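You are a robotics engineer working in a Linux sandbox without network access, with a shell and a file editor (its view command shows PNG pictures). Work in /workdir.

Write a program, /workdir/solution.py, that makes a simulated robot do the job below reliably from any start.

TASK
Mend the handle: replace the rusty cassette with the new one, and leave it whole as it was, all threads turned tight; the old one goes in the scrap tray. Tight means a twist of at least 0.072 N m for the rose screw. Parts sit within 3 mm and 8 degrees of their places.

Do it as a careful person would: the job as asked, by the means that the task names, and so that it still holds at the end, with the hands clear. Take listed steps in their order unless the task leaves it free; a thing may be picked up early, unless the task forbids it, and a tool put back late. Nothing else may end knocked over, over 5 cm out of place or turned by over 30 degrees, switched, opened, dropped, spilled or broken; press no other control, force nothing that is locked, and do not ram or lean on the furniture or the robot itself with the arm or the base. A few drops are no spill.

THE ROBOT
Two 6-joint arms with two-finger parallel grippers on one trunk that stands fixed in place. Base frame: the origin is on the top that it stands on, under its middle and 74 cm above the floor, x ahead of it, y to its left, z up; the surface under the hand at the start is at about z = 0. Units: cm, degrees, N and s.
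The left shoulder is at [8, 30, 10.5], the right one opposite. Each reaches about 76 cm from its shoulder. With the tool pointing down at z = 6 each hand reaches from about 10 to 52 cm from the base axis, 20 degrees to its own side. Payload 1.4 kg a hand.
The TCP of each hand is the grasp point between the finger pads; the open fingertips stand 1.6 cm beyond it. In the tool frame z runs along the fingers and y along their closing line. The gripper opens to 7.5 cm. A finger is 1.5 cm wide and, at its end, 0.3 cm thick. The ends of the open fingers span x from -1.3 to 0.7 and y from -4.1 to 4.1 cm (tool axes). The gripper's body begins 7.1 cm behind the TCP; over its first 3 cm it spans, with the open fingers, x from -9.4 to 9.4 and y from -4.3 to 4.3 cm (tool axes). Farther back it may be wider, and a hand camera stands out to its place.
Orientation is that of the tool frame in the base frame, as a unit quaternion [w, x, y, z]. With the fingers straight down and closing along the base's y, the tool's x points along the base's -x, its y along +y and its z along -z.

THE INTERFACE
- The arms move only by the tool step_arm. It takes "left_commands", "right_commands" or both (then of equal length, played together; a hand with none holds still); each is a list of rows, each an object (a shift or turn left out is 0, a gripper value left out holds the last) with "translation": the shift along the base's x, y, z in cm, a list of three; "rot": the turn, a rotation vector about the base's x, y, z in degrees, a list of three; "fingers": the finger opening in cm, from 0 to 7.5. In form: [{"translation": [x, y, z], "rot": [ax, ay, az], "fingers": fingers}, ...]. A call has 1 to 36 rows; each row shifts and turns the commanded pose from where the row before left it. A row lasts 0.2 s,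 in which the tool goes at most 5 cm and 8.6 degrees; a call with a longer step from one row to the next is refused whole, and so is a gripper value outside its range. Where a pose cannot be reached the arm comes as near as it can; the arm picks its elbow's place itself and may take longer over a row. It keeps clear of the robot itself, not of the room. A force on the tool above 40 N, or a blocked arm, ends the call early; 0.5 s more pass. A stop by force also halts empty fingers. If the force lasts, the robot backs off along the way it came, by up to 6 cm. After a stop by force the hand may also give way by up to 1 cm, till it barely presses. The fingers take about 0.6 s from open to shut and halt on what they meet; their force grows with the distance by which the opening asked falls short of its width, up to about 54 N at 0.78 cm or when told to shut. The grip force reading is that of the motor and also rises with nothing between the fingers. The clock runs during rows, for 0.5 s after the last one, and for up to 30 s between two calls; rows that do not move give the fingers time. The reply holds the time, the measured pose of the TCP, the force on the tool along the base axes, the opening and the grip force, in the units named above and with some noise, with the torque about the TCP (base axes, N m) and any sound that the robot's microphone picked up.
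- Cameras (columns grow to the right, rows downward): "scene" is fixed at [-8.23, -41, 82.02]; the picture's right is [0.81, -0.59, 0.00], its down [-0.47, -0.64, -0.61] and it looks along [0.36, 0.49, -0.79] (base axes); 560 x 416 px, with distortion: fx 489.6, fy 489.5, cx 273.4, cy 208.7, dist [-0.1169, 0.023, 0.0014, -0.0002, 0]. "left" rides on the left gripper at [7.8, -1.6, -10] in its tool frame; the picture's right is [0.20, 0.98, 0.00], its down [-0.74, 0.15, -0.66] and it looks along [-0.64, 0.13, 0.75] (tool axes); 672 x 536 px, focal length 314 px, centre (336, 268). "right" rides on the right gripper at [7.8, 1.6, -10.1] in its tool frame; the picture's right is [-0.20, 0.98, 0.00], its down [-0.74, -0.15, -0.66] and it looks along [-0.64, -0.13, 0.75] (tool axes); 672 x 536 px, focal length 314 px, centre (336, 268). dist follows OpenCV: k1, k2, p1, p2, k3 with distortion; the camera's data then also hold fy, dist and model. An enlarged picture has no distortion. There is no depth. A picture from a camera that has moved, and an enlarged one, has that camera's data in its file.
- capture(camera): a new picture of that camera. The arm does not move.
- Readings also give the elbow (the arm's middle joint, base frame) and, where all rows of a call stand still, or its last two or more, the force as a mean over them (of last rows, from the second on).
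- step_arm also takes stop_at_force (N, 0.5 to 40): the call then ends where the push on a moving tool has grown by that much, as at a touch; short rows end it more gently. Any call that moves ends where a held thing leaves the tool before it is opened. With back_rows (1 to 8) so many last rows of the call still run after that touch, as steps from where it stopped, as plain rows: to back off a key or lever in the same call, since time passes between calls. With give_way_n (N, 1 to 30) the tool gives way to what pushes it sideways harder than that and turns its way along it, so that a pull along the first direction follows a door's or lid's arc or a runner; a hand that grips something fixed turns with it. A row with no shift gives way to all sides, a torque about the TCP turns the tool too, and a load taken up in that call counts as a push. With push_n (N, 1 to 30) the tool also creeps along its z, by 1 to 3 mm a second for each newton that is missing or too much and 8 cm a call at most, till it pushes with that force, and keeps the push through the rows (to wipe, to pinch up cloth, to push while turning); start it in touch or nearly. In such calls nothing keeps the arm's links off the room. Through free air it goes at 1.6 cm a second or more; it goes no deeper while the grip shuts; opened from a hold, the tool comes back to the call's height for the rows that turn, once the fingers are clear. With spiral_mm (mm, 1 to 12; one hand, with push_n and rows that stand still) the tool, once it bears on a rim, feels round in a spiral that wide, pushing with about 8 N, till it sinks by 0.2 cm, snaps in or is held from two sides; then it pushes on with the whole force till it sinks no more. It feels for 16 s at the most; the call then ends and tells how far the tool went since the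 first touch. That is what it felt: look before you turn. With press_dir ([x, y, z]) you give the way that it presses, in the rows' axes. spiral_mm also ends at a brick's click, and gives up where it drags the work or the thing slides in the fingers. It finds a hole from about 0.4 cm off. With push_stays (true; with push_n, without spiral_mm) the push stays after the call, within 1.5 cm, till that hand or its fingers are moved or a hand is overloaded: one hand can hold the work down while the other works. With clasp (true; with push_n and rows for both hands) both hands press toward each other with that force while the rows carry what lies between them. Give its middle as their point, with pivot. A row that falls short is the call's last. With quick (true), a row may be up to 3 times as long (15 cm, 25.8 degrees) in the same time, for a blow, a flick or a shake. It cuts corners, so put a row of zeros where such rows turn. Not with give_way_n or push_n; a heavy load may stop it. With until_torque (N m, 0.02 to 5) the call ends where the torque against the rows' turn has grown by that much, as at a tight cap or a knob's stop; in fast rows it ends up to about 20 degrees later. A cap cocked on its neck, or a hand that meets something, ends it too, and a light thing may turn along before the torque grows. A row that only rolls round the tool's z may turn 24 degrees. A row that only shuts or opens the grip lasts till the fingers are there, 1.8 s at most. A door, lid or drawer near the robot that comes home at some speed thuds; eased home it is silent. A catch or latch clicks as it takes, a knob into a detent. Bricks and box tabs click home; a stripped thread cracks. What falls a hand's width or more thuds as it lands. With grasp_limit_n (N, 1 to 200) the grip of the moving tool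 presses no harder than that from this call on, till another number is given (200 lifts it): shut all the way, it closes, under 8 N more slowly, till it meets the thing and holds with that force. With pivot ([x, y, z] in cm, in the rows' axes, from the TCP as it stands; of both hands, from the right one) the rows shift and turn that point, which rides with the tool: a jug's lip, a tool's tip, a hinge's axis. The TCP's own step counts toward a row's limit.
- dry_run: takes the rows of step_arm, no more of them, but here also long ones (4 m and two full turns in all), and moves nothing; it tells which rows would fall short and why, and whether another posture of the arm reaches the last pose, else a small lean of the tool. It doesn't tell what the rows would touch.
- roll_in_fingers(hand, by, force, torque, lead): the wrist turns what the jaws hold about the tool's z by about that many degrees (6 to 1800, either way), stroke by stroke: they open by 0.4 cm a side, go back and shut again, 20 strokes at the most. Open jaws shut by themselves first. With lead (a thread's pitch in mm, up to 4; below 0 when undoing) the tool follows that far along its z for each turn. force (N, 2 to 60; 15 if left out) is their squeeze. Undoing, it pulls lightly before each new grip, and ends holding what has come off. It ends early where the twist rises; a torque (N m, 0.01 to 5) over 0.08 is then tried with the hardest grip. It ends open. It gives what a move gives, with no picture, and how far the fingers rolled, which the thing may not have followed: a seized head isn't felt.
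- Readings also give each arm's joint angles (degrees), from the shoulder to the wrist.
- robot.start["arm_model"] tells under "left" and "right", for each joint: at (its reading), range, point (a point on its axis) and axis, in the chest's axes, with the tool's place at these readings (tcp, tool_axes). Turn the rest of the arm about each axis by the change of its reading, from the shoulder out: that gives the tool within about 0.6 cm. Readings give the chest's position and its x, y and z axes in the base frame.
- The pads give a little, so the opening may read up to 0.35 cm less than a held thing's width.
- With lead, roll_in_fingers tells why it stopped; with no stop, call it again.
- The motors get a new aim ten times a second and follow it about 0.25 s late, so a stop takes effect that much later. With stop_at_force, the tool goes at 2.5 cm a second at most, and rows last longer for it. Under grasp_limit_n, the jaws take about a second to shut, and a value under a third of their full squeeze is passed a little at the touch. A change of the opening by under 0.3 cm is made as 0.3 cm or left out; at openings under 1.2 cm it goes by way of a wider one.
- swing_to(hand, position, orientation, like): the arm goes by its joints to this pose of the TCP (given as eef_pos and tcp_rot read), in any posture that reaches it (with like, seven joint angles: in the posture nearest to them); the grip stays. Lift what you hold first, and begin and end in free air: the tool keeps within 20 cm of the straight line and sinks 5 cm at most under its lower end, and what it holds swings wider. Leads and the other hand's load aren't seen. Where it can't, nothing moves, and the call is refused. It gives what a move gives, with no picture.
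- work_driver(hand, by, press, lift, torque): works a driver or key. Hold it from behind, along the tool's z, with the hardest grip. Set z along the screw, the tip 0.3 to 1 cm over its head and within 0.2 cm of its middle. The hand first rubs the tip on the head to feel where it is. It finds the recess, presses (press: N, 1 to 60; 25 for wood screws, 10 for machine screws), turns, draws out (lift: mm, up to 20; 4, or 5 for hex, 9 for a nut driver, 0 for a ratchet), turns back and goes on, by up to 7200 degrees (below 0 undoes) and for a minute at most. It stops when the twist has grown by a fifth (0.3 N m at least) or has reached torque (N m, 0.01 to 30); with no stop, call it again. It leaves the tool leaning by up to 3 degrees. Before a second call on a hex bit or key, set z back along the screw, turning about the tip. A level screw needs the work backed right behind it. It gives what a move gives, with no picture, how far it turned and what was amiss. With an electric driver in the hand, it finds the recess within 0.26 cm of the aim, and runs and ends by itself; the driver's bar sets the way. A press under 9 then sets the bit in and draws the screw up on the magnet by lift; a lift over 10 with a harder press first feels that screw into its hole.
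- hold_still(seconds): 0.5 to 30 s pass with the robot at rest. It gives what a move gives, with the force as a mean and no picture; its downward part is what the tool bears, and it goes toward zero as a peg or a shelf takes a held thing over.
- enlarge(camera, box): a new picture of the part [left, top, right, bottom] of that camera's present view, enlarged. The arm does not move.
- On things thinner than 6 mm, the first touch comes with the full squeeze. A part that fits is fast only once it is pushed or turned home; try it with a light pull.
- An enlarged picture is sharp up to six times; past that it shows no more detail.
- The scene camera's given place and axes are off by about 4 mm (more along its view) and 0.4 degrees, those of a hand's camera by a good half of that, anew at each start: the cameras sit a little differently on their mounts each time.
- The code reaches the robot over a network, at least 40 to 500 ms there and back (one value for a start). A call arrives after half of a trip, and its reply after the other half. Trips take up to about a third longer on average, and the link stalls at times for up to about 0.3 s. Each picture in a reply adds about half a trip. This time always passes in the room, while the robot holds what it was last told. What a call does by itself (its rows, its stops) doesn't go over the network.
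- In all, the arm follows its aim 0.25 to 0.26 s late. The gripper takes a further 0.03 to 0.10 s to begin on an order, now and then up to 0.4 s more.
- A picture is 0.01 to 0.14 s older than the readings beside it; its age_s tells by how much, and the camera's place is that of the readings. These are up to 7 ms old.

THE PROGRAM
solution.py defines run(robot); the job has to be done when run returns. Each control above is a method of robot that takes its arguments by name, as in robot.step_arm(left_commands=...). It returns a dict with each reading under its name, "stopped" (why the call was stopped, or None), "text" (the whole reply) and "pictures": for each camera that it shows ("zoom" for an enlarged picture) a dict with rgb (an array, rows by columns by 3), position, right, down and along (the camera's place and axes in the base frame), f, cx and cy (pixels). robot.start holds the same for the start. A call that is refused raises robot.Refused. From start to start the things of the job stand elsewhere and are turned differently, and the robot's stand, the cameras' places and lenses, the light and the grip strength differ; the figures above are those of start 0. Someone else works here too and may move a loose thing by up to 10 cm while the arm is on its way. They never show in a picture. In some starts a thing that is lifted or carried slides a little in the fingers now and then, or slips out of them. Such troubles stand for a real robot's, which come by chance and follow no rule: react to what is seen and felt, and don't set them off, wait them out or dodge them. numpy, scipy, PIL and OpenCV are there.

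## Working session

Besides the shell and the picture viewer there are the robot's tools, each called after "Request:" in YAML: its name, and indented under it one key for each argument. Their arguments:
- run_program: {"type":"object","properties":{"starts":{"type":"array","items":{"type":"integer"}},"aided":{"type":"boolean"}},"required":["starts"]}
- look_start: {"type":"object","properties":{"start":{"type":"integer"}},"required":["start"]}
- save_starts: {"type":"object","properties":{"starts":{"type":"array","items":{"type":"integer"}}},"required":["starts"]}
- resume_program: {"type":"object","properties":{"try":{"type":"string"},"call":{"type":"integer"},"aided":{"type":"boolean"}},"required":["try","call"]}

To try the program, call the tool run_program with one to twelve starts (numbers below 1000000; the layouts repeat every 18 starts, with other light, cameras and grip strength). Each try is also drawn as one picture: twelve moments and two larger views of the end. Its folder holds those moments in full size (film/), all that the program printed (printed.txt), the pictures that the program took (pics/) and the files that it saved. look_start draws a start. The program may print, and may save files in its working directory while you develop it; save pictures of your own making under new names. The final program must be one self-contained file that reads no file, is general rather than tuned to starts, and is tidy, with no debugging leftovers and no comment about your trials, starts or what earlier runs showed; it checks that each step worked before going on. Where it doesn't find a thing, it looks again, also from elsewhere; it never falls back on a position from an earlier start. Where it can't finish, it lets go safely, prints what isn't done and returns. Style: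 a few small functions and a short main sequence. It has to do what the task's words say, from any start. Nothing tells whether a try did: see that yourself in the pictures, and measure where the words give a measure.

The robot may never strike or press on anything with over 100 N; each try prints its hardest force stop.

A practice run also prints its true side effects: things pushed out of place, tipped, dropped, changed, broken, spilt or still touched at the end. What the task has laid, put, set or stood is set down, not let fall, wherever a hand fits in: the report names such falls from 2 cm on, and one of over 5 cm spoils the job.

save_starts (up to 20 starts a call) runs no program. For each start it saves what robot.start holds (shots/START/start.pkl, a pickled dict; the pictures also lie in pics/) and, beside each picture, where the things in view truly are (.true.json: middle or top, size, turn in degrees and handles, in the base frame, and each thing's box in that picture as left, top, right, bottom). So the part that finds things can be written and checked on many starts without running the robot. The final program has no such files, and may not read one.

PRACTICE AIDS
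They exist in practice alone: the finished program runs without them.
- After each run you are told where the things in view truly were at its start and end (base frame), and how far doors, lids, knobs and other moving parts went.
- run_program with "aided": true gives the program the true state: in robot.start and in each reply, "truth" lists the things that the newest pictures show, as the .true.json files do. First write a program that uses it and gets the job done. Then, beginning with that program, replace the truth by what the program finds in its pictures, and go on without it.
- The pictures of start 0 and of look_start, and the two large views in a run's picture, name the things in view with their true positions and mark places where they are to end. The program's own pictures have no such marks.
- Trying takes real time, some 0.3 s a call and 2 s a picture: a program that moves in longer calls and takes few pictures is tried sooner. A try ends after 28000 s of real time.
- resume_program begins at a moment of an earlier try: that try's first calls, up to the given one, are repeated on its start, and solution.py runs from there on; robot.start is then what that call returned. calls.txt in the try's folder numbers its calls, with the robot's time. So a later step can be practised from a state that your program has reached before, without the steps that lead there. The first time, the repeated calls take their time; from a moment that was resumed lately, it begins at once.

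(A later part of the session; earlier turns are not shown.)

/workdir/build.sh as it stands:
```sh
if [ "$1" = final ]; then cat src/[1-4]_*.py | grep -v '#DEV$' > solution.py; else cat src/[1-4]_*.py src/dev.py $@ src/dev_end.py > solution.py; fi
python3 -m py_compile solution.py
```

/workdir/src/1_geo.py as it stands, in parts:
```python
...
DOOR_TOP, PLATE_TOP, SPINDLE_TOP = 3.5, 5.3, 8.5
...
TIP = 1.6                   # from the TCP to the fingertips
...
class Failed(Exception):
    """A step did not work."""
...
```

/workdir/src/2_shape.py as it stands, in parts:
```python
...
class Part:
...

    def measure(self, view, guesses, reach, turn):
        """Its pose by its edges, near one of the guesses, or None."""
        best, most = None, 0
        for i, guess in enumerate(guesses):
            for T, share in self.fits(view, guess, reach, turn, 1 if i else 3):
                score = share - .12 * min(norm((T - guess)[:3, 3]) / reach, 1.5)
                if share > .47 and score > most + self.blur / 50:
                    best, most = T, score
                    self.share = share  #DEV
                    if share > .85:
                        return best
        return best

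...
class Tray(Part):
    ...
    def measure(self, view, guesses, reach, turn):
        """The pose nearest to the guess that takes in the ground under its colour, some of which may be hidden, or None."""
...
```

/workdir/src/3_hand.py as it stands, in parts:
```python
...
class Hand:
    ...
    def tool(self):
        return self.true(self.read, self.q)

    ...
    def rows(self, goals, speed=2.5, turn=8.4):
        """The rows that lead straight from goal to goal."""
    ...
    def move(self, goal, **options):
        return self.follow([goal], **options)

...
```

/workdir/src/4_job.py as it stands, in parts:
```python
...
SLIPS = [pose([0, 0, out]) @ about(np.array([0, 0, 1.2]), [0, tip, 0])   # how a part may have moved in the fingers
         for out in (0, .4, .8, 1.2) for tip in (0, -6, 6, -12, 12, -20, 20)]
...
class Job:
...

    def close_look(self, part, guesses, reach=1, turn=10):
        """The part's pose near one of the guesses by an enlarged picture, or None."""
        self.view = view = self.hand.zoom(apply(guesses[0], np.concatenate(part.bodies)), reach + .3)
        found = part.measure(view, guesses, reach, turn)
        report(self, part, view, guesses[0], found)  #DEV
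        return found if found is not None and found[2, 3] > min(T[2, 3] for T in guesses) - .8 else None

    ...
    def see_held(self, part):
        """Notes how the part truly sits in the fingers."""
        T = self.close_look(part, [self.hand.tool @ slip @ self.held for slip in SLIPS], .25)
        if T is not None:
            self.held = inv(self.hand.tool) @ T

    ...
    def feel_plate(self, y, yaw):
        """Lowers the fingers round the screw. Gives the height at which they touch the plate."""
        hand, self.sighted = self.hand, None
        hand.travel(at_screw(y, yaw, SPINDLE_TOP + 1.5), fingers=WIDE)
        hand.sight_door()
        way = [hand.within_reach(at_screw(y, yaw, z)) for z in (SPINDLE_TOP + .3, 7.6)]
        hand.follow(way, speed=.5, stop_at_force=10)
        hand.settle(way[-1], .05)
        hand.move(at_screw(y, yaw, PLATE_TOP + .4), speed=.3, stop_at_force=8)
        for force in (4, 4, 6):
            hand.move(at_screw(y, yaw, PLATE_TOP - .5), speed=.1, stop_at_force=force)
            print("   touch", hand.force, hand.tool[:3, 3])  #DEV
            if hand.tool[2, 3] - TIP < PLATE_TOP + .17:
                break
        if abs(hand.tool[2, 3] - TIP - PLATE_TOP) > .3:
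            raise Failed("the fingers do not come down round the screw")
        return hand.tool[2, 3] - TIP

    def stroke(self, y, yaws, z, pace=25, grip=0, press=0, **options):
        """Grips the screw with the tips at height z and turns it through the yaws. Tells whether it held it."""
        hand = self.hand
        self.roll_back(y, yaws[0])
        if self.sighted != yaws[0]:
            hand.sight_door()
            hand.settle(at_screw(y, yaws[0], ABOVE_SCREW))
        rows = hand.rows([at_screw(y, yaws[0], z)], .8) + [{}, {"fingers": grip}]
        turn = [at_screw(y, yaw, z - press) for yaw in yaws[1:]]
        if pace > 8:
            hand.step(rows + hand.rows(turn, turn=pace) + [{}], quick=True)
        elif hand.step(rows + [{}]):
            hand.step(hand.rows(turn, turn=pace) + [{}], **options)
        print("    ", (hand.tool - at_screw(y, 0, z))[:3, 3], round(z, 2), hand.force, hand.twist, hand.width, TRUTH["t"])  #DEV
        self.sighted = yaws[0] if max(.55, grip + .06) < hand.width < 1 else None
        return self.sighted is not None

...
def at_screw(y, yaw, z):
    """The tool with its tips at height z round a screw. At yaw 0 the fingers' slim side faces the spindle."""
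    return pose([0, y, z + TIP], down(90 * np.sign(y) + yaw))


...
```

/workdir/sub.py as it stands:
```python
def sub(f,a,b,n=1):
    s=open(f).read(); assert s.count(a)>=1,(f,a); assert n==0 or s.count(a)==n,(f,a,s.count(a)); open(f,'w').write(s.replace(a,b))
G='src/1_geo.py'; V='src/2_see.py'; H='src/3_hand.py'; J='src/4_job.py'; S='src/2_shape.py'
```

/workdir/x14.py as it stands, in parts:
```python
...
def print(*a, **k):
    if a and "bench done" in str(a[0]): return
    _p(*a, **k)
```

```bash
cd /workdir && cat src/3_hand.py; cat src/dev.py src/dev_end.py
```

```text
# ---------------------------------------------------------------- the arms

JOINTS = [0, 1, 3, 4, 5, 6]
# How far the readings may be off: joints, camera mount, base, sag and wrist, which last, and the
# play of the tool's pose, which changes with the posture.
DOUBT = np.r_[1, .7, 1.2, 3, 3, 4, [.17] * 3, [.2] * 3, 1.5, 1.5, .7, .5, [.3] * 3, [.06] * 3, [.2] * 3]
MOUNT, PLAY = slice(6, 12), slice(19, 25)
TRAVEL = 13.6               # at this height of the TCP, hand and load clear everything


class Hand:
    """One arm, which learns from its camera how far its readings are from the truth."""

    def __init__(self, robot, side):
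        self.robot, self.side = robot, side
        model, chest = robot.start["arm_model"][side], np.array(robot.start["chest position"])
        self.axis, self.point, self.zero, self.range = (
            np.array(model[key])[JOINTS] for key in ("axis", "point", "at", "range"))
        self.point = self.point + chest
        axes = Rotation.from_matrix(np.transpose(model["tool_axes"])).as_matrix()
        self.rest = pose(model["tcp"] + chest, axes)
        self.origin = np.zeros(3)
        self.error, self.cov, self.learnt_at = np.zeros(len(DOUBT)), np.diag(DOUBT ** 2), np.zeros(6)
        self.heard = ""
        self.take(robot.start)
        self.aim = self.read
        self.wide = self.view(robot.start["pictures"][side])

    def take(self, reply):
        w, x, y, z = reply[self.side + "_tcp_rot"]
        self.read = pose(reply[self.side + "_eef_pos"], Rotation.from_quat([x, y, z, w]).as_matrix())
        self.q = np.array(reply[self.side + "_joint angles"])[JOINTS]
        self.width = reply[self.side + "_grip_width"]
        self.force = np.array(reply.get(self.side + "_mean force", reply[self.side + "_force"]))
        self.twist = reply[self.side + "_moment"][2]
        self.heard += str(reply.get("heard", ""))
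        self.stopped = reply.get("stopped")
        self.reply = reply  #DEV

    def chain(self, q):
        """The tool's pose at these joint angles, and each joint's axis and place."""
        T, axes, points = np.eye(4), [], []
        for axis, point, turn in zip(self.axis, self.point, q - self.zero):
            axes.append(T[:3, :3] @ axis)
            points.append(apply(T, point))
            T = T @ about(point, axis * turn)
        return T @ self.rest, np.array(axes), np.array(points)

    def joints(self, read):
        """The joint angles for a pose, or None."""
        q, azimuth = self.zero.copy(), heading(read[:3, 3] - self.point[0])
        q[0], q[5] = azimuth * self.axis[0, 2], wrap(yaw_of(read) - azimuth) * self.axis[5, 2]
        for _ in range(12):
            T, axes, points = self.chain(q)
            miss = np.r_[read[:3, 3] - T[:3, 3], rotvec(read[:3, :3] @ T[:3, :3].T)]
            if abs(miss).max() < .01:
                return q
            J = np.r_[np.radians(np.cross(axes, T[:3, 3] - points)).T, axes.T]
            step = np.linalg.solve(J.T @ J + 1e-6 * np.eye(6), J.T @ miss)
            q = q + step * min(1, 25 / abs(step).max())
        return None

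    def fading(self, q):
        keep = np.ones(len(DOUBT))
        keep[PLAY] = np.exp(-norm((q - self.learnt_at) * [1, 1, 1, 1, 1, .2]) / 15)
        return keep

    def true(self, read, q, error=None):
        """Where the tool truly is when it reads so."""
        e = self.error * self.fading(q) if error is None else error
        _, axes, points = self.chain(q)
        turns = e[:6].copy()
        turns[1] += e[15] * (norm(points[3, :2] - points[0, :2]) / 35 - 1)
        T = pose(e[12:15] - self.origin)
        for axis, point, turn in zip(axes, points, turns):
            T = T @ about(point, axis * turn)
        T = T @ pose(e[16:19] @ [axes[4], np.cross(axes[5], axes[4]), axes[5]]) @ read
        return pose(T[:3, 3] + e[19:22], rot(e[22:25]) @ T[:3, :3])

    @property
    def tool(self):
        return self.true(self.read, self.q)

    @property
    def base(self):
        return self.point[0] - self.origin

    def order(self, goal):
        """The reading at which the tool truly is at the goal, and its joint angles or None."""
        read, q = pose(self.origin) @ goal, self.q
        for _ in range(2):
            read = read @ inv(self.true(read, q)) @ goal
            q = self.joints(read)
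            if q is None:
                return read, None
        return read @ inv(self.true(read, q)) @ goal, q

    def reaches(self, goal, roll=6):
        """Whether the arm gets there with a bent elbow, short of its joints' ends and with so much roll to spare."""
        q = self.order(goal)[1]
        return q is not None and q[2] > 20 and np.all(abs(q - self.range.mean(1)) < np.ptp(self.range, axis=1) / 2 - [2, 2, 2, 2, 2, roll])

    def effort(self, goal):
        """Grows with the reach and with the wrist's roll."""
        out = goal[:2, 3] - self.base[:2]
        return norm(out) / 2 + abs(wrap(yaw_of(goal) - heading(out))) / 15

    def within_reach(self, goal):
        """The goal, leant outward as far as the arm needs that."""
        x, y = unit(goal[:2, 3] - self.base[:2])
        for lean in range(0, 46, 3):
            leant = about(goal[:3, 3], [lean * y, -lean * x, 0]) @ goal
            if self.reaches(leant, roll=0):
                return leant
        raise Failed(f"the {self.side} hand cannot reach {goal[:3, 3].round(1)}")

    def hover(self, T, height):
        return self.within_reach(raised(T, height - T[2, 3]))

    # ---- moving

    def step(self, rows, **options):
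        """Plays rows while the other hand holds its pose. Tells whether they ran to the end."""
        for i in range(0, len(rows), 36):
            commands = {side + "_commands": [{}] * len(rows[i:i + 36]) for side in ("left", "right")}
            commands[self.side + "_commands"] = rows[i:i + 36]
            reply = self.robot.step_arm(**commands, **options)
            self.take(reply)
            if self.stopped or "out of reach" in reply["text"]:
                print("   stop:", (reply["stopped"] or reply["text"].split("out of reach")[1].split("\n")[0])[:200 - 120 * bool(self.stopped)], self.tool[:3, 3])  #DEV
                self.aim = self.read
                return False
        return True

    def rows(self, goals, speed=2.5, turn=8.4):
        """The rows that lead straight from goal to goal."""
        rows = []
        for goal in goals:
            read = self.order(goal)[0]
            rows += rows_between(self.aim, read, speed, turn)
            self.aim = read
        return rows

    def follow(self, goals, speed=2.5, **options):
        return self.step(self.rows(goals, speed) + [{}], **options)

    def travel(self, goal, fingers=None):
        """Up, across and down to the goal, leaning outward wherever the arm needs that."""
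        goals = [self.within_reach(goal)]
        if norm((goal - self.tool)[:2, 3]) > 1.5 or abs(wrap(yaw_of(goal) - yaw_of(self.tool))) > 20:
            height = max(TRAVEL, goal[2, 3])
            a, b = (self.order(self.hover(T, height))[1] for T in (self.tool, goal))
            way = np.linspace(a, b, int(abs(b - a).max() / 24) + 2)
            goals = [self.hover(self.true(self.chain(q)[0], q), height) for q in way] + goals
        rows = self.rows(goals, 3)
        if fingers is not None:
            rows[len(rows) // 2]["fingers"] = fingers
        if not self.step(rows + [{}]):
            raise Failed(f"the {self.side} hand was stopped on its way")

    def move(self, goal, **options):
        return self.follow([goal], **options)

    def settle(self, goal, within=.07):
        """In free air: takes out what the soft joints have left of the way to the goal."""
        read = self.order(goal)[0]
        rows = rows_between(self.aim, read)
        self.aim = read
        if norm(rows[0]["translation"]) > .03 or norm(rows[0]["rot"]) > .2:
            self.step(rows + [{}])
        for gain in (.9, .7, .6):
            shift, turn = read[:3, 3] - self.read[:3, 3], rotvec(read[:3, :3] @ self.read[:3, :3].T)
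            if norm(shift) < within and norm(turn) < .7:
                break
            self.step(rows_between(pose(), nudge(gain * np.r_[shift, turn])) + [{}])

    def rise(self, height):
        self.move(self.hover(self.tool, max(height, self.tool[2, 3])), speed=.8)

    def stand_aside(self):
        """Folds the arm to its own side, where it is out of the other's way."""
        self.travel(flat(*self.base[:2], 0, 40 * np.sign(self.point[0, 1])) @ pose([24, 0, 15], down(0)), fingers=7.5)

    def grip(self, opening):
        self.step([{"fingers": opening}, {}, {}])

    # ---- seeing

    def view(self, picture):
        view = View(picture)
        view.mount = inv(self.read) @ view.T
        view.T = self.camera(view)
        return view

    def camera(self, view):
        return self.tool @ view.mount @ nudge(self.error[MOUNT])

    def look(self):
        self.wide = self.view(self.robot.capture(camera=self.side)["pictures"][self.side])
        return self.wide

    def zoom(self, points, margin):
        """An enlarged picture of the points and so many cm round them."""
        wide, points = self.wide, np.reshape(points, (-1, 3))
        wide.T = self.camera(wide)
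        pixels = np.clip(wide.project(points), 0, wide.size)
        span = np.ptp(pixels, axis=0) + 2 * margin * wide.scale(points.mean(0))
        half = wide.size / 2 * np.clip(max(span / wide.size), 1 / 6, .9)
        middle = np.clip((pixels.min(0) + pixels.max(0)) / 2, half, wide.size - half)
        box = [int(round(edge)) for edge in np.r_[middle - half, middle + half]]
        return self.view(self.robot.enlarge(camera=self.side, box=box)["pictures"]["zoom"])

    def learn(self, view, misfit):
        """Kalman update of the arm's errors by misfit(tool, camera), unless that is implausible."""
        keep = self.fading(self.q)
        root = np.linalg.cholesky(self.cov * np.outer(keep, keep) + np.diag(DOUBT ** 2 * (1 - keep ** 2) + 1e-10))

        def residuals(z):
            error = self.error * keep + root @ z
            tool = self.true(self.read, self.q, error)
            return np.r_[misfit(tool, tool @ view.mount @ nudge(error[MOUNT])), z]

        fit = least_squares(residuals, np.zeros(len(DOUBT)), method="lm", ftol=1e-3)
        self.cost = fit.cost  #DEV
        if fit.cost > 14:
            return False
        self.error, self.learnt_at = self.error * keep + root @ fit.x, self.q
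        self.cov = root @ inv(fit.jac.T @ fit.jac) @ root.T
        view.T = self.camera(view)
        return True

    def sight_door(self, first=False):
        """Corrects the arm's errors by the door's edges. Tells whether enough of them were seen."""
        view = self.look()
        before = self.tool  #DEV
        if first:
            view.T = inv(match_door(view, grid(*[np.arange(-5, 5, .5)] * 2, [0], [-8, -4, 0, 4, 8]))) @ view.T
        edges = door_edges(view, 24 if first else 10)
        for kept in [edges] + [edges[:i] + edges[i + 1:] for i in range(len(edges))]:
            if len(kept) >= (3 if first else 2) and self.learn(view, lambda _, camera: edge_misfit(camera, kept)):
                print("   door", self.side, len(kept), "of", len(edges), round(self.cost, 1), self.tool[:3, 3] - before[:3, 3], rotvec(self.tool[:3, :3] @ before[:3, :3].T))  #DEV
                return True
        print("   door NOT SEEN", self.side, len(edges)); dump("nodoor", self, view)  #DEV
        return False

    def turn_to(self, goal):
        """Under a sideways load, which the readings do not show: turns the tool as the goal, by the door's edges."""
        def residuals(x):
            camera = pose(x[:3]) @ about(tool[:3, 3], x[3:]) @ view.T
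            return np.r_[edge_misfit(camera, edges) if edges else [], x / [.1, .1, .1, .4, .4, .4]]

        for _ in range(6):
            view, tool = self.look(), self.tool
            edges = door_edges(view, 10)
            bend = least_squares(residuals, np.zeros(6), loss="soft_l1").x
            turn = rotvec(goal[:3, :3] @ tool[:3, :3].T) - bend[3:]
            print("   turn", len(edges), "read", (tool - goal)[:3, 3], "bend", bend, "turn", turn, self.force); self.turn = turn  #DEV
            if norm(turn[:2]) < .22 and abs(turn[2]) < .5:
                break
            self.step(rows_between(pose(), nudge(np.r_[0, 0, 0, turn])) + [{}])

    def sight_tip(self, side):
        """Corrects the camera's place on the hand by one fingertip."""
        corner = np.array([.57, side * (self.width / 2 + .15), TIP])
        view = self.zoom(apply(self.tool, corner), 0)
        pixel = fingertip(view)
        dump("tip", self, view)  #DEV
        return pixel is not None and self.learn(
            view, lambda tool, camera: (view.project(apply(tool, corner), camera) - pixel) / 2.5)


def rows_between(a, b, longest=4.5, widest=8.4):
    shift, turn = b[:3, 3] - a[:3, 3], rotvec(b[:3, :3] @ a[:3, :3].T)
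    count = int(max(norm(shift) / longest, norm(turn) / widest)) + 1
    return [{"translation": (shift / count).tolist(), "rot": (turn / count).tolist()} for _ in range(count)]


import pickle, copy, time
np.set_printoptions(precision=2, suppress=True, linewidth=200)
import builtins
def print(*a, **k):
    if "OFFLINE" in globals(): return builtins.print(*a, **k)
    with open("log.txt", "a") as f: builtins.print(*a, **k, file=f)
    if a and str(a[0]).startswith(("The ", "A screw", "Not done", "RESULT")): builtins.print(*a, **k)
DUMPS = [0]
TRUTH = {}
def dump(name, hand, view, **more):
    DUMPS[0] += 1
    v = dict(view.__dict__); v["log"] = cv2.imencode(".png", np.rint(np.exp(view.log) - 8).clip(0, 255).astype(np.uint8))[1]
    v = {k: x for k, x in v.items() if k in ("T", "f", "centre", "size", "log", "mount")}
    pickle.dump(dict(view=v, tool=hand.tool, side=hand.side, width=hand.width, origin=hand.origin, error=hand.error, truth=TRUTH.get("now"), **more), open(f"d{DUMPS[0]:03d}_{name}.pkl", "wb"))
class Spy:
    def __init__(s, robot): s.r = robot; s.start = pickle.load(open(f'/workdir/runs/{RESUME[0]}/start.pkl', 'rb')) if RESUME else robot.start; pickle.dump(dict(s.start), open('start.pkl', 'wb')); s.Refused = robot.Refused; s.n = 0; TRUTH["start"] = robot.start.get("truth")
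    def __getattr__(s, name):
        def call(**k):
            r = getattr(s.r, name)(**k); s.n += 1
            if "truth" in r and r.get("pictures"): TRUTH["now"] = r["truth"]; TRUTH.setdefault("last", {t["name"]: t for t in TRUTH["start"] or []}).update({t["name"]: t for t in r["truth"]})
            if r.get("heard"): print("   HEARD", r["heard"], "at", r.get("time_s"))
            if "time_s" in r: TRUTH["t"] = r["time_s"]
            TRUTH["n"] = s.n
            return r
        return call
def true_things(word):
    return [(t["centre"], t["yaw"], t.get("tilt")) for t in TRUTH.get("now") or [] if word in t["name"] and "centre" in t]
STATE = {}
NAMES = {"lever": "door lever", "cover": "rose cover", "plate": "rose plate", "tray": "scrap tray"}
def spindle():
    c = [t for t in TRUTH["start"] if t["name"] == "rose cover"][0]["centre"]
    return np.array([c[0], c[1], 0])
def true_pose(name, truth=None):
    for t in truth or TRUTH.get("now") or []:
        if t["name"] == NAMES.get(name, name) and "centre" in t:
            T = flat(*(np.r_[t["centre"][:2], t["foot_top_z"][0]] - spindle()), t["yaw"] + (0 if name == "tray" else 90))
            return T @ pose([0, -4.93, 0]) if name == "lever" else T
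EXPERIMENT = None
RESUME = None   # (run folder, step)
def _checkpoints():
    depth, count = [0], [0]
    def wrap_(f):
        def g(job, *a, **k):
            if depth[0]: return f(job, *a, **k)
            count[0] += 1
            if RESUME and count[0] == 1:
                wides = {h.side: h.wide for h in job.hands}
                s = pickle.load(open(f"/workdir/runs/{RESUME[0]}/step{RESUME[1]:02d}.pkl", "rb"))
                for h, d in zip(job.hands, s["hands"]): h.__dict__.update(d)
                for p, T in zip(job.parts + [job.tray], s["parts"]): p.T = T
                job.__dict__.update(s["job"]); job.hand = None if s["hand"] is None else job.hands[s["hand"]]
                TRUTH.update(s["truth"]); job.robot.n = TRUTH["n"]
                for h in job.hands: h.wide = wides[h.side]
            if RESUME and count[0] < RESUME[1]: return
            pickle.dump(dict(hands=[{k: v for k, v in h.__dict__.items() if k not in ("robot", "reply")} | {"wide": None} for h in job.hands], parts=[p.T for p in job.parts + [job.tray]], truth=TRUTH,
                job={k: v for k, v in job.__dict__.items() if k in ("origin", "held")}, hand=None if job.hand is None else job.hands.index(job.hand)), open(f"step{count[0]:02d}.pkl", "wb"))
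            print(f"=== STEP {count[0]} {getattr(f, 'n', f.__name__)} after call {TRUTH.get('n')} t {TRUTH.get('t')}")
            depth[0] += 1
            if RESUME and count[0] > RESUME[-1]: raise SystemError
            try: return (EXPERIMENT or f)(job, *a, **k)
            finally: depth[0] -= 1
        return g
    for n in ("survey", "find", "bring", "undo", "tighten", "mount_plate"): setattr(Job, n, wrap_(getattr(Job, n)))
def report(job, part, view, T, found):
    true = true_pose(part.name) if TRUTH.get("start") else None
    dump("wide" if T is None else "held" if job.held is not None and part is not job.tray else "locate", job.hand, view, part=part.name, T=T, found=found, true=true)
    if T is None: return
    show = lambda A: None if A is None else f"{A[:3, 3]} {yaw_of(A):.0f}"
    print("   see", part.name, show(T), "->", None if found is None else f"{(found - T)[:3, 3]} {rotvec(found[:3, :3] @ T[:3, :3].T).round(1)}", np.round(getattr(part, "share", 0), 2),
          "| err", None if found is None or true is None else f"{(found - true)[:3, 3].round(1)} {wrap(yaw_of(found) - yaw_of(true), part.period):.0f}", true_things(NAMES.get(part.name, part.name)) if found is None else "")
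def screws(hand, note, pic=False):
    if not TRUTH.get("start"): return
    hand.zoom([0, 0, 5.5], 3.5)
    S = spindle()
    print(f"{note:14s}", [((np.array(t["centre"]) - S).round(2).tolist(), t["tilt"], t["foot_top_z"][0]) + ((t["yaw"],) if "screw" not in t["name"] or pic else ()) for t in TRUTH["now"] if t["name"] in ("rose screw", "rose plate", "new cassette")], hand.force)
_checkpoints()
_run = run
def run(robot):
    try: _run(robot); print("RESULT ended", TRUTH["t"])
    except Failed as e: print("RESULT failed", e, TRUTH["t"])
    except Exception as e:
        import traceback
        print(traceback.format_exc()); print("RESULT CRASH", repr(e)[:100], TRUTH.get("t"))
```

```bash
cd /workdir && cp -r src src_bak13 && python3 - <<'E'
from sub import *
sub(J,'rows = hand.rows([at_screw(y, yaws[0], z)], .8) + [{}, {"fingers": grip}]','rows = hand.rows([at_screw(y, yaws[0], z)], .8) + [{}, {}, {"fingers": grip}]')
sub(J,'def close_look(self, part, guesses, reach=1, turn=10):','def close_look(self, part, guesses, reach=1, turn=10, least=.47):')
sub(J,'found = part.measure(view, guesses, reach, turn)','found = part.measure(view, guesses, reach, turn, least)')
sub(J,'for slip in SLIPS], .25)','for slip in SLIPS], .25, least=.57)')
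sub(S,'''    def measure(self, view, guesses, reach, turn):
        """Its pose by its edges, near one of the guesses, or None."""''','''    def measure(self, view, guesses, reach, turn, least):
        """Its pose near one of the guesses, if at least that share of its edges is seen there, or None."""''')
sub(S,'if share > .47 and score','if share > least and score')
sub(S,'''    def measure(self, view, guesses, reach, turn):
        """The pose nearest''','''    def measure(self, view, guesses, *_):
        """The pose nearest''')
E
grep -h "touch" runs/11[12]_start*/log.txt | awk '{print $(NF)}' | tr -d ']' | sort -n | awk '{a[NR]=$1} END{print NR, a[1], a[int(NR*.05)], a[int(NR*.5)], a[int(NR*.95)], a[NR]}'; grep -h -B1 -A6 "do not come down" runs/112_start321/log.txt | head -5; grep -h "touch" runs/112_start321/log.txt
```

```text
82   7.07 7.18 7.22
   touch [-1.1  1.  -0.7] [ 0.04 -1.82  7.22]
A screw: the fingers do not come down round the screw.
SCREW -1.8 left -80.0 88.0 356.6 call 175
   door left 3 of 3 10.2 [ 0.04  0.03 -0.06] [ 0.11 -0.03  0.07]
   stop: stopped in row 7 (left hand): the force on the tool changed by as much as was as [-0.01 -1.89  7.16]
   touch [-1.2 -0.5 -0.7] [-0.1   1.89  7.05]
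   touch [-0.5  0.9 -1.1] [ 0.02 -1.76  7.14]
   touch [-0.1  0.  -0.3] [-0.02 -1.82  7.19]
   touch [-1.1  1.  -0.7] [ 0.04 -1.82  7.22]
   touch [-0.1  1.1 -0.3] [-0.01 -1.89  7.16]
   touch [-1.   0.9 -0.1] [-0.02 -1.87  7.17]
   touch [ 0.1 -0.1  0.3] [-0.03 -1.79  7.14]
   touch [-0.2 -0.4 -1.1] [-0.08  1.65  7.04]
   touch [-0.6  1.  -0.9] [-0.12 -1.78  7.15]
   touch [-1.1  0.5 -0.5] [-0.09 -1.76  7.15]
   touch [-0.2  1.9  0.1] [-0.08 -1.77  7.21]
   touch [-1.1  0.5  0.7] [-0.01 -1.81  7.1 ]
   touch [-0.8  0.8 -0.4] [-0.02 -1.79  7.08]
   touch [ 0.1  1.5 -0.4] [-0.03 -1.75  7.13]
```

```bash
cd /workdir && cat src/1_geo.py | head -60; cat src/2_see.py
```

```text
"""Replace the rusty spring cassette of a door handle.

Lever and cover are pulled off, the screws are undone with the fingertips and travel in the rose
plate, the cassettes are swapped, and all is put back. Units are cm, degrees and N. Poses are 4x4
matrices in the door's frame: the base's axes, with the origin on the table under the spindle.
"""
from contextlib import suppress
from dataclasses import dataclass
from itertools import chain, groupby, islice

import cv2
import numpy as np
from numpy.linalg import inv, norm
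from scipy import ndimage
from scipy.optimize import least_squares
from scipy.spatial.transform import Rotation

DOOR_TOP, PLATE_TOP, SPINDLE_TOP = 3.5, 5.3, 8.5
DOOR = np.array([[-7, -6, DOOR_TOP], [7, -6, DOOR_TOP], [7, 15, DOOR_TOP], [-7, 15, DOOR_TOP]])
SCREWS = (1.8, -1.8)        # their places along y
PITCH, THREAD = .08, 6.6    # a screw's rise a turn, and its turns from tight to loose
TIGHT_TOP, LOOSE_TOP = 5.7, 6.2   # the height of a screw's top
TIP = 1.6                   # from the TCP to the fingertips
TIGHT = 0.072               # N m


class Failed(Exception):
    """A step did not work."""


class Stuck(Failed):
    """A part does not come off."""


class Askew(Exception):
    """The plate's screws do not meet their threads."""


# ---------------------------------------------------------------- geometry

def rot(vector):
    return cv2.Rodrigues(np.radians(np.asarray(vector, float)))[0]


def rotvec(R):
    return np.degrees(cv2.Rodrigues(R)[0].ravel())


def pose(p=(0, 0, 0), R=np.eye(3)):
    T = np.eye(4)
    T[:3, :3], T[:3, 3] = R, p
    return T


def flat(x, y, z, yaw=0):
    return pose([x, y, z], rot([0, 0, yaw]))


def nudge(x):
    return pose(x[:3], rot(x[3:6]))
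# ---------------------------------------------------------------- pictures

class View:
    """A picture with its camera's pose T; log holds the colours' logarithms."""

    def __init__(self, picture):
        u, _, vt = np.linalg.svd(np.transpose([picture["right"], picture["down"], picture["along"]]))
        self.T = pose(picture["position"], u @ vt)
        self.f, self.centre = picture["f"], np.array([picture["cx"], picture["cy"]]) - .5
        rgb = np.ascontiguousarray(picture["rgb"])
        if picture.get("dist") is not None:
            K = np.array([[self.f, 0, self.centre[0]], [0, picture["fy"], self.centre[1]], [0, 0, 1]])
            rgb = cv2.undistort(rgb, K, np.array(picture["dist"], float))
        self.size = np.array(rgb.shape[1::-1])
        self.log = np.log(rgb.astype(np.float32) + 8)

    def project(self, points, camera=None):
        c = apply(inv(self.T if camera is None else camera), points)
        return self.centre + self.f * c[..., :2] / np.maximum(c[..., 2:], .5)

    def rays(self, pixels):
        xy = (np.asarray(pixels, float) - self.centre) / self.f
        return np.concatenate([xy, np.ones_like(xy[..., :1])], -1)

    def hit(self, pixels, z, camera=None):
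        """Where the pixels' rays meet the plane at height z."""
        T = self.T if camera is None else camera
        rays = self.rays(pixels) @ T[:3, :3].T
        return T[:3, 3] + rays * (z - T[2, 3]) / rays[..., 2:]

    def shows(self, pixels, margin=3):
        return np.all((pixels > margin) & (pixels < self.size - 1 - margin), axis=-1)

    def scale(self, point):
        """Pixels a cm at the point."""
        return self.f / max(apply(inv(self.T), point)[2], 1)

    def blurred(self, sigma):
        return cv2.GaussianBlur(self.log, (0, 0), sigma)


def sample(image, pixels):
    return np.concatenate([cv2.remap(image, rows, None, cv2.INTER_LINEAR, borderMode=cv2.BORDER_REPLICATE)
                           for rows in np.array_split(pixels.astype(np.float32), len(pixels) // 30000 + 1)])


def placed(points, places):
    """The points at each of the places (x, y, z, yaw)."""
    turned = (points[:, 0] + 1j * points[:, 1]) * np.exp(1j * np.radians(places[:, 3:]))
    return np.stack([turned.real, turned.imag, 0 * turned.real + points[:, 2]], -1) + places[:, None, :3]


def mean_at(view, image, points, places, unseen):
    """For each place, the image's mean over the points."""
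    pixels = view.project(placed(points, places))
    return np.where(view.shows(pixels), sample(image, pixels), unseen).mean(1)


def match_door(view, places):
    """The place that best shows a white slab with a dark brown handle on it and none round it."""
    image = view.blurred(1)
    pale, light = image[..., 2] - image[..., 0], image[..., 1]
    bright = light > np.percentile(light, 60) - .7
    wood, white = np.percentile(pale[bright], [20, 97])
    slab = np.clip((pale - wood) / (white - wood) * 3 - 1, 0, 1).astype(np.float32) * bright
    brown = (~bright & (pale < (wood + white) / 2)).astype(np.float32)
    table = (1 - slab) * np.where(bright, 1, .5).astype(np.float32)
    points = grid(np.arange(-8, 8.1, 2), np.linspace(-7, 16, 12), [DOOR_TOP])
    within = outside(points, -7, 7, -6, 15) == 0
    handle = np.r_[grid([-1.5, 0, 1.5], [-1.5, 0, 1.5], [6.1]), grid([0], np.arange(11), [9.8])]
    score = (mean_at(view, slab, points[within], places, .4) + mean_at(view, table, points[~within], places, .5)
             + .7 * mean_at(view, brown, handle, places, .2))
    return flat(*places[score.argmax()])


def door_edges(view, reach):
    """The edges of the door's top, each as (number, two rays through it, its doubt in pixels)."""
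    image = view.blurred(.8)
    pixels = view.project(grid(np.linspace(-5, 5, 15), np.linspace(-4, 13, 21), [DOOR_TOP]))
    pixels = pixels[view.shows(pixels)]
    if len(pixels) < 10:
        return []
    colours = sample(image, pixels[None])[0]
    white = np.median(colours[colours[:, 2] >= np.percentile(colours[:, 2], 90) - .2], axis=0)
    edges = []
    for k in range(4):
        a, b = DOOR[k], DOOR[(k + 1) % 4]
        points = np.linspace(a, b, 100)[2:-2]
        points = points[view.shows(view.project(points), -reach / 2)]
        pixels = view.project(points)
        if len(points) < 12 or norm(pixels[-1] - pixels[0]) < 30:
            continue
        normal = unit(pixels[-1] - pixels[0])[::-1] * [1, -1]
        normal *= np.sign(normal @ (view.project(points[0] + np.cross(b - a, [0, 0, .01])) - pixels[0]))
        face = np.mean((view.project(points - [0, 0, DOOR_TOP]) - pixels) @ normal)
        found = white_edge(view, image, white, pixels[0], pixels[-1], normal, reach, face > 4)
        if found is not None:
            edges.append((k, unit(view.rays(found)), .3 if face < 0 else 3 if face < 5 else .6))
    return edges


def white_edge(view, image, white, start, end, normal, reach, innermost):
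    """Two pixels on the straight line near start-end at which the white ends, or None."""
    count = int(norm(end - start) / 3)
    base, offsets, each = np.linspace(start, end, count), np.arange(-reach - 6, reach + 7), np.arange(count)
    pixels = base[:, None] + offsets[:, None] * normal
    profile = sample(image, pixels)
    drop = -np.gradient(profile[..., 1:].mean(-1), axis=1)
    inner, outer = np.roll(profile, 3, 1), np.roll(profile, -4, 1)
    votes = (np.clip(drop / .03, 0, 1) * view.shows(pixels) * (outer[..., 0] > inner[..., 0] - .8)
             * (abs(inner[..., 2] - inner[..., 0] - white[2] + white[0]) < .13) * (inner[..., 2] > white[2] - .6))
    ends = grid(*[np.arange(2 * reach + 1) + 6] * 2)
    lines = np.rint(np.linspace(ends[:, 0], ends[:, 1], count).T).astype(int)
    score = (votes * (1 + drop))[each, lines].sum(1)
    best, rivals = score.argmax(), score * np.all(ends < ends[score.argmax()] - 3, axis=1)
    if innermost and rivals.max() > score[best] / 2:
        best = rivals.argmax()
    near = lines[best][:, None] + np.arange(-2, 3)
    peak = near[each, drop[each[:, None], near].argmax(1)]
    before, at, after = (drop[each, peak + i] for i in (-1, 0, 1))
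    offset = offsets[peak] + (before - after) / 2 / np.minimum(before - 2 * at + after, -1e-6)
    good = (votes[each, peak] > .4) & (at >= before) & (at >= after)
    for tolerance in (1.5, 1, .7, .7):
        if good.sum() < max(10, count / 6):
            return None
        line = np.polyfit(each[good], offset[good], 1)
        good &= abs(np.polyval(line, each) - offset) < tolerance
    along = each[good].mean() + each[good].std() * np.array([-1, 1])
    return start + np.outer(along / (count - 1), end - start) + np.outer(np.polyval(line, along), normal)


def edge_misfit(camera, edges):
    return np.concatenate([rays @ camera[:3, :3].T @ unit(np.cross(DOOR[k] - camera[:3, 3], DOOR[(k + 1) % 4] - DOOR[k]))
                           * 314 / doubt for k, rays, doubt in edges])


def fingertip(view):
    """The pixel of the near corner of the dark finger in an enlarged picture, or None."""
    red = view.blurred(1.5)[..., 0]
    finger, ground = np.percentile(red[len(red) * 4 // 5:], 8), np.percentile(red, 60)
    labels, _ = ndimage.label(red < .35 * finger + .65 * ground)
    if ground - finger < .5 or not labels[-1].any():
        return None
    rows, columns = np.nonzero(labels == np.bincount(labels[-1][labels[-1] > 0]).argmax())
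    points = view.hit(np.c_[columns, rows], TIP, view.mount)
    front = points[:, 0].max()
    if not .3 < np.ptp(points[points[:, 0] > front - .4, 1]) < .85:
        return None
    return view.project([front, points[points[:, 0] > front - .06, 1].mean(), TIP], view.mount)
```

```bash
cd /workdir && python3 - <<'E'
from sub import *
sub(J,'''        for force in (4, 4, 6):
            hand.move(at_screw(y, yaw, PLATE_TOP - .5), speed=.1, stop_at_force=force)
            print("   touch", hand.force, hand.tool[:3, 3])  #DEV
            if hand.tool[2, 3] - TIP < PLATE_TOP + .17:
                break
        if abs(hand.tool[2, 3] - TIP - PLATE_TOP) > .3:
            raise Failed("the fingers do not come down round the screw")
        return hand.tool[2, 3] - TIP
''','''        level = np.inf
        for force in (4, 4, 6):
            hand.move(at_screw(y, yaw, PLATE_TOP - .5), speed=.1, stop_at_force=force)
            print("   touch", hand.force, hand.tool[:3, 3])  #DEV
            level = min(level, hand.tool[2, 3] - TIP)
            if level < PLATE_TOP + .17:
                break
        if abs(level - PLATE_TOP) > .33:
            raise Failed("the fingers do not come down round the screw")
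        return level
''')
E
grep -h "stopped on its way" -B2 runs/11[12]_start*/log.txt | cut -c1-200 | head -40
```

```text
   HEARD thud at 617.2
   stop: stopped in row 6 (right hand): the held thing left the tool; the commanded pose  [-5.79 -7.75 13.52]
The new cassette: the right hand was stopped on its way.
--
PLAN lever right yaw -270 lean 0 1044.1 call 547
   stop: , approached as far as the arm can: row 15 (row 15: the arm would meet the robot's body; short by 0.5 cm and 1.0 degrees) [-5.68 -7.99 10.  ]
The lever: the right hand was stopped on its way.
--
   HEARD thud at 675.3
   stop: stopped in row 9 (right hand): the held thing left the tool; the commanded pose  [-2.44 -8.45 13.67]
The new cassette: the right hand was stopped on its way.
```

```bash
cd /workdir && python3 - <<'E'
from sub import *
sub(H,'''            raise Failed(f"the {self.side} hand was stopped on its way")''','''            trouble = "has lost its load" if "left the tool" in str(self.stopped) else "was stopped"
            raise Failed(f"the {self.side} hand {trouble} on its way")''')
E
sh build.sh && wc -l solution.py
```

```text
1573 solution.py
```

Request:
run_program:
  starts: [322,323,324,325,326,327,328,329,330,331,332,333]

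```text
start 322: the program ran to its end; ended at 1220 s after 751 calls; force stops 0; side effects: none; picture: runs/114_start322/film.png
truly, at the start (base frame, cm): new cassette middle [38.4, -22.4, 0.5], turned 113.0 degrees; rose cover middle [33.0, 2.5, 4.8], turned -90.0 degrees; door lever middle [33.0, 7.4, 8.1], turned -90.0 degrees; handle scrap top [49.2, 31.5, 0.4], turned -104.0 degrees; scrap tray middle [49.2, 31.5, 1.1], turned -104.0 degrees; cross screwdriver middle [20.4, 26.7, 1.5], turned -63.0 degrees; door handle leaflet middle [60.8, -1.0, 13.3], turned -98.0 degrees
truly, at the end (base frame, cm): new cassette middle [33.0, 2.5, 4.0], turned 90.0 degrees; rose plate middle [33.0, 2.5, 4.9], turned 88.0 degrees; rose cover middle [48.4, 22.9, 2.3], turned 89.0 degrees; door lever middle [27.5, -0.5, 2.8], turned -90.0 degrees; rusty cassette middle [48.2, 31.5, 0.9], turned 30.0 degrees; handle scrap top [49.2, 31.6, 0.4], turned -103.0 degrees; cross screwdriver middle [20.4, 26.7, 1.5], turned -63.0 degrees; scrap tray middle [49.2, 31.6, 1.1], turned -103.0 degrees
The rusty cassette: it has slipped out of the fingers.
The plate: it has slipped out of the fingers.
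The plate: its screws do not hang right.
The cover: it is not where it was.
The cover: the left hand has lost its load on its way.
Not done, as the cover cannot be found: press on the cover, press on the lever.
RESULT ended 1220.1

start 323: the program ran to its end; ended at 1312 s after 573 calls; force stops 0; side effects: none; picture: runs/114_start323/film.png
truly, at the start (base frame, cm): new cassette middle [27.1, -38.9, 0.5], turned 119.0 degrees; rose cover middle [33.0, -17.5, 4.8], turned -90.0 degrees; door lever middle [33.0, -12.6, 8.1], turned -90.0 degrees; handle scrap top [50.7, 11.6, 0.4], turned -58.0 degrees; door handle leaflet middle [61.9, -22.7, 13.3], turned -106.0 degrees; scrap tray middle [50.7, 11.6, 1.1], turned -58.0 degrees; cross screwdriver middle [22.3, 1.5, 1.5], turned -106.0 degrees
truly, at the end (base frame, cm): rose cover middle [33.0, -17.5, 4.8], turned -90.0 degrees; door lever middle [33.0, -12.6, 8.1], turned -89.0 degrees; rusty cassette middle [49.8, 11.8, 0.9], turned -60.0 degrees; handle scrap top [50.7, 11.6, 0.4], turned -58.0 degrees
The lever: something is in the way down.
RESULT ended 1311.3

start 324: the program ran to its end; ended at 1174 s after 586 calls; force stops 0; side effects: none; picture: runs/114_start324/film.png
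truly, at the start (base frame, cm): new cassette middle [25.3, -23.7, 0.5], turned 161.0 degrees; rose cover middle [23.0, -12.5, 4.8], turned -90.0 degrees; door lever middle [23.0, -7.6, 8.1], turned -90.0 degrees; handle scrap top [33.6, 15.8, 0.4], turned -76.0 degrees; scrap tray middle [33.6, 15.8, 1.1], turned -76.0 degrees; door handle leaflet middle [54.1, 4.1, 13.3], turned -96.0 degrees; cross screwdriver middle [12.7, 7.0, 1.5], turned -109.0 degrees
truly, at the end (base frame, cm): rose cover middle [23.0, -12.5, 4.8], turned -90.0 degrees; door lever middle [23.0, -7.6, 8.1], turned -90.0 degrees; rusty cassette middle [32.7, 16.5, 0.9], turned -60.0 degrees; handle scrap top [33.6, 15.8, 0.4], turned -76.0 degrees; scrap tray middle [33.6, 15.8, 1.1], turned -76.0 degrees; cross screwdriver middle [12.7, 7.0, 1.5], turned -109.0 degrees
RESULT ended 1173.5

start 325: the program ran to its end; ended at 932 s after 482 calls; force stops 0; side effects: none; picture: runs/114_start325/film.png
truly, at the start (base frame, cm): new cassette middle [22.5, -20.5, 0.5], turned 69.0 degrees; rose cover middle [28.0, -2.5, 4.8], turned -90.0 degrees; door lever middle [28.0, 2.4, 8.1], turned -90.0 degrees; handle scrap top [38.5, 27.8, 0.4], turned -76.0 degrees; scrap tray middle [38.5, 27.8, 1.1], turned -76.0 degrees; cross screwdriver middle [19.6, 22.6, 1.5], turned -113.0 degrees; door handle leaflet middle [57.5, -4.6, 13.3], turned -97.0 degrees
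truly, at the end (base frame, cm): new cassette middle [28.0, -2.5, 4.0], turned 90.0 degrees; rose plate middle [28.0, -2.5, 4.9], turned 90.0 degrees; rose screw middle [28.0, -4.3, 4.3], turned -125.0 degrees; rose screw middle [28.0, -0.7, 4.3], turned 12.0 degrees; rose cover middle [28.0, -2.5, 4.8], turned -90.0 degrees; door lever middle [28.0, 2.4, 8.1], turned -90.0 degrees; rusty cassette middle [37.2, 27.8, 0.9], turned -60.0 degrees; handle scrap top [38.5, 27.8, 0.4], turned -76.0 degrees; cross screwdriver middle [19.6, 22.6, 1.5], turned -113.0 degrees; scrap tray middle [38.5, 27.8, 1.1], turned -76.0 degrees
RESULT ended 931.5

start 326: the program ran to its end; ended at 1115 s after 571 calls; force stops 0; side effects: none; picture: runs/114_start326/film.png
truly, at the start (base frame, cm): new cassette middle [36.4, -33.1, 0.5], turned 167.0 degrees; rose cover middle [33.0, -22.5, 4.8], turned -90.0 degrees; door lever middle [33.0, -17.6, 8.1], turned -90.0 degrees; handle scrap top [49.9, 2.8, 0.4], turned -82.0 degrees; cross screwdriver middle [32.1, 7.4, 1.5], turned -118.0 degrees; door handle leaflet middle [67.3, -19.7, 13.3], turned -91.0 degrees; scrap tray middle [49.9, 2.8, 1.1], turned -82.0 degrees
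truly, at the end (base frame, cm): new cassette middle [33.0, -22.5, 4.0], turned -90.0 degrees; rose cover middle [33.0, -22.5, 4.8], turned -90.0 degrees; door lever middle [33.0, -17.6, 8.1], turned -90.0 degrees; rusty cassette middle [49.7, 2.4, 0.9], turned -60.0 degrees; handle scrap top [49.9, 2.8, 0.4], turned -82.0 degrees; cross screwdriver middle [32.1, 7.4, 1.5], turned -118.0 degrees
RESULT ended 1114.9

start 327: the program ran to its end; ended at 1070 s after 602 calls; force stops 0; side effects: none; picture: runs/114_start327/film.png
truly, at the start (base frame, cm): new cassette middle [31.5, -44.4, 0.5], turned -88.0 degrees; rose cover middle [23.0, -17.5, 4.8], turned -90.0 degrees; door lever middle [23.0, -12.6, 8.1], turned -90.0 degrees; scrap tray middle [31.2, 17.5, 1.1], turned -98.0 degrees; door handle leaflet middle [53.7, -8.4, 13.3], turned -101.0 degrees; cross screwdriver middle [11.0, 10.6, 1.5], turned -94.0 degrees
truly, at the end (base frame, cm): rose cover middle [23.0, -17.5, 4.8], turned -90.0 degrees; door lever middle [23.1, -12.6, 8.1], turned -91.0 degrees; rusty cassette middle [30.4, 17.9, 0.9], turned -60.0 degrees; handle scrap top [31.2, 17.5, 0.4], turned -98.0 degrees; scrap tray middle [31.2, 17.5, 1.1], turned -98.0 degrees; cross screwdriver middle [11.0, 10.6, 1.5], turned -94.0 degrees
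RESULT ended 1070.2

start 328: the program ran to its end; ended at 1193 s after 647 calls; force stops 0; side effects: none; picture: runs/114_start328/film.png
truly, at the start (base frame, cm): new cassette middle [13.8, -6.8, 0.5], turned -51.0 degrees; rose cover middle [28.0, -2.5, 4.8], turned -90.0 degrees; door lever middle [28.0, 2.4, 8.1], turned -90.0 degrees; handle scrap top [36.3, 20.9, 0.4], turned -111.0 degrees; scrap tray middle [36.3, 20.9, 1.1], turned -111.0 degrees; cross screwdriver middle [21.3, 31.2, 1.5], turned -109.0 degrees; door handle leaflet middle [57.9, 0.4, 13.3], turned -80.0 degrees
truly, at the end (base frame, cm): new cassette middle [28.0, -2.5, 4.0], turned -90.0 degrees; rose plate middle [28.0, -2.5, 4.9], turned -91.0 degrees; rose screw middle [28.0, -0.7, 4.3], turned -129.0 degrees; rose screw middle [28.0, -4.3, 4.3], turned 56.0 degrees; rose cover middle [28.0, -2.5, 4.8], turned -90.0 degrees; door lever middle [28.0, 2.4, 8.1], turned -90.0 degrees; rusty cassette middle [35.6, 21.0, 0.9], turned -120.0 degrees; handle scrap top [36.3, 20.9, 0.4], turned -111.0 degrees; cross screwdriver middle [21.3, 31.2, 1.5], turned -109.0 degrees; scrap tray middle [36.3, 20.9, 1.1], turned -111.0 degrees
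The plate: it has slipped out of the fingers.
RESULT ended 1192.8

start 329: the program ran to its end; ended at 1181 s after 578 calls; force stops 0; side effects: none; picture: runs/114_start329/film.png
truly, at the start (base frame, cm): new cassette middle [19.7, -23.1, 0.5], turned -162.0 degrees; rose cover middle [33.0, -7.5, 4.8], turned -90.0 degrees; door lever middle [33.0, -2.6, 8.1], turned -90.0 degrees; handle scrap top [46.1, 24.4, 0.4], turned -105.0 degrees; scrap tray middle [46.1, 24.4, 1.1], turned -105.0 degrees; cross screwdriver middle [20.1, 12.4, 1.5], turned -58.0 degrees; door handle leaflet middle [65.0, -11.7, 13.3], turned -97.0 degrees
truly, at the end (base frame, cm): rose cover middle [33.0, -7.5, 4.8], turned -90.0 degrees; door lever middle [33.0, -2.6, 8.1], turned -90.0 degrees; rusty cassette middle [44.9, 24.3, 0.9], turned -30.0 degrees; handle scrap top [46.1, 24.4, 0.4], turned -105.0 degrees; scrap tray middle [46.1, 24.4, 1.1], turned -105.0 degrees; cross screwdriver middle [20.1, 12.4, 1.5], turned -58.0 degrees
RESULT ended 1181.1

start 330: the program ran to its end; ended at 1226 s after 675 calls; force stops 0; side effects: none; picture: runs/114_start330/film.png
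truly, at the start (base frame, cm): new cassette middle [45.7, -30.2, 0.5], turned 122.0 degrees; rose cover middle [33.0, -7.5, 4.8], turned -90.0 degrees; door lever middle [33.0, -2.6, 8.1], turned -90.0 degrees; handle scrap top [47.9, 10.0, 0.4], turned -84.0 degrees; cross screwdriver middle [21.7, 20.5, 1.5], turned -128.0 degrees; scrap tray middle [47.9, 10.0, 1.1], turned -84.0 degrees; door handle leaflet middle [68.7, -3.9, 13.3], turned -92.0 degrees
truly, at the end (base frame, cm): new cassette middle [33.0, -7.5, 4.0], turned 90.0 degrees; rose plate middle [33.0, -7.5, 4.9], turned -90.0 degrees; rose cover middle [29.0, -0.5, 4.8], turned 70.0 degrees; door lever middle [27.5, -10.6, 2.8], turned -90.0 degrees; rusty cassette middle [47.1, 10.7, 0.9], turned -60.0 degrees; handle scrap top [48.0, 10.0, 0.4], turned -84.0 degrees; scrap tray middle [48.0, 10.0, 1.1], turned -84.0 degrees
The new cassette: it has slipped out of the fingers.
The cover: the right hand has lost its load on its way.
The cover: it is not where it was.
The cover: it is not where it was.
The cover: something is in the way down.
The cover: something is in the way down.
The cover: something is in the way down.
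The cover: something is in the way down.
The cover: something is in the way down.
Not done, as the cover could not be moved: press on the cover, press on the lever.
RESULT ended 1226.4

start 331: the program ran to its end; ended at 1162 s after 600 calls; force stops 0; side effects: none; picture: runs/114_start331/film.png
truly, at the start (base frame, cm): new cassette middle [17.6, -20.1, 0.5], turned 5.0 degrees; rose cover middle [33.0, -7.5, 4.8], turned -90.0 degrees; door lever middle [33.0, -2.6, 8.1], turned -90.0 degrees; handle scrap top [45.1, 23.2, 0.4], turned -109.0 degrees; scrap tray middle [45.1, 23.2, 1.1], turned -109.0 degrees; cross screwdriver middle [18.9, 16.7, 1.5], turned -115.0 degrees; door handle leaflet middle [64.3, -7.8, 13.3], turned -86.0 degrees
truly, at the end (base frame, cm): rose cover middle [33.0, -7.5, 4.8], turned -90.0 degrees; door lever middle [33.0, -2.6, 8.1], turned -90.0 degrees; rusty cassette middle [44.1, 23.3, 0.9], turned -60.0 degrees; handle scrap top [45.1, 23.2, 0.4], turned -109.0 degrees; cross screwdriver middle [18.9, 16.7, 1.5], turned -115.0 degrees; scrap tray middle [45.1, 23.2, 1.1], turned -109.0 degrees
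RESULT ended 1161.8

start 332: the program ran to its end; ended at 1086 s after 607 calls; force stops 0; side effects: none; picture: runs/114_start332/film.png
truly, at the start (base frame, cm): new cassette middle [29.6, -14.8, 0.5], turned 86.0 degrees; rose cover middle [28.0, -2.5, 4.8], turned -90.0 degrees; door lever middle [28.0, 2.4, 8.1], turned -90.0 degrees; handle scrap top [40.9, 28.2, 0.4], turned -97.0 degrees; scrap tray middle [40.9, 28.2, 1.1], turned -97.0 degrees; cross screwdriver middle [20.7, 29.5, 1.5], turned -122.0 degrees; door handle leaflet middle [61.0, 2.5, 13.3], turned -98.0 degrees
truly, at the end (base frame, cm): new cassette middle [28.0, -2.5, 4.0], turned 90.0 degrees; rose plate middle [28.0, -2.5, 4.9], turned -90.0 degrees; rose screw middle [28.0, -0.7, 4.3], turned -150.0 degrees; rose screw middle [28.0, -4.3, 4.3], turned -112.0 degrees; rose cover middle [28.0, -2.5, 4.8], turned -90.0 degrees; door lever middle [28.0, 2.4, 8.1], turned -90.0 degrees; rusty cassette middle [39.5, 28.4, 0.9], turned -60.0 degrees; handle scrap top [40.9, 28.2, 0.4], turned -97.0 degrees; cross screwdriver middle [20.7, 29.5, 1.5], turned -122.0 degrees; scrap tray middle [40.9, 28.2, 1.1], turned -97.0 degrees
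The plate: a screw has missed its thread.
RESULT ended 1085.5

start 333: the program ran to its end; ended at 1200 s after 666 calls; force stops 0; side effects: none; picture: runs/114_start333/film.png
truly, at the start (base frame, cm): rose cover middle [33.0, -7.5, 4.8], turned -90.0 degrees; door lever middle [33.0, -2.6, 8.1], turned -90.0 degrees; handle scrap top [41.6, 19.9, 0.4], turned -116.0 degrees; scrap tray middle [41.6, 19.9, 1.1], turned -116.0 degrees; cross screwdriver middle [26.9, 26.5, 1.5], turned -66.0 degrees; door handle leaflet middle [61.3, 6.0, 13.3], turned -90.0 degrees
truly, at the end (base frame, cm): new cassette middle [33.0, -7.5, 4.0], turned 90.0 degrees; rose plate middle [33.0, -7.5, 4.9], turned -89.0 degrees; rose screw middle [33.0, -5.7, 4.3], turned 66.0 degrees; rose screw middle [33.0, -9.3, 4.3], turned 120.0 degrees; rose cover middle [33.0, -7.5, 4.8], turned -90.0 degrees; door lever middle [33.0, -2.6, 8.1], turned -90.0 degrees; rusty cassette middle [40.6, 20.2, 0.9], turned -60.0 degrees; handle scrap top [41.6, 19.9, 0.4], turned -116.0 degrees; cross screwdriver middle [26.9, 26.5, 1.5], turned -66.0 degrees; scrap tray middle [41.6, 19.9, 1.1], turned -116.0 degrees
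The new cassette: it has slid in the fingers.
The plate: its screws do not hang right.
RESULT ended 1200.5
```

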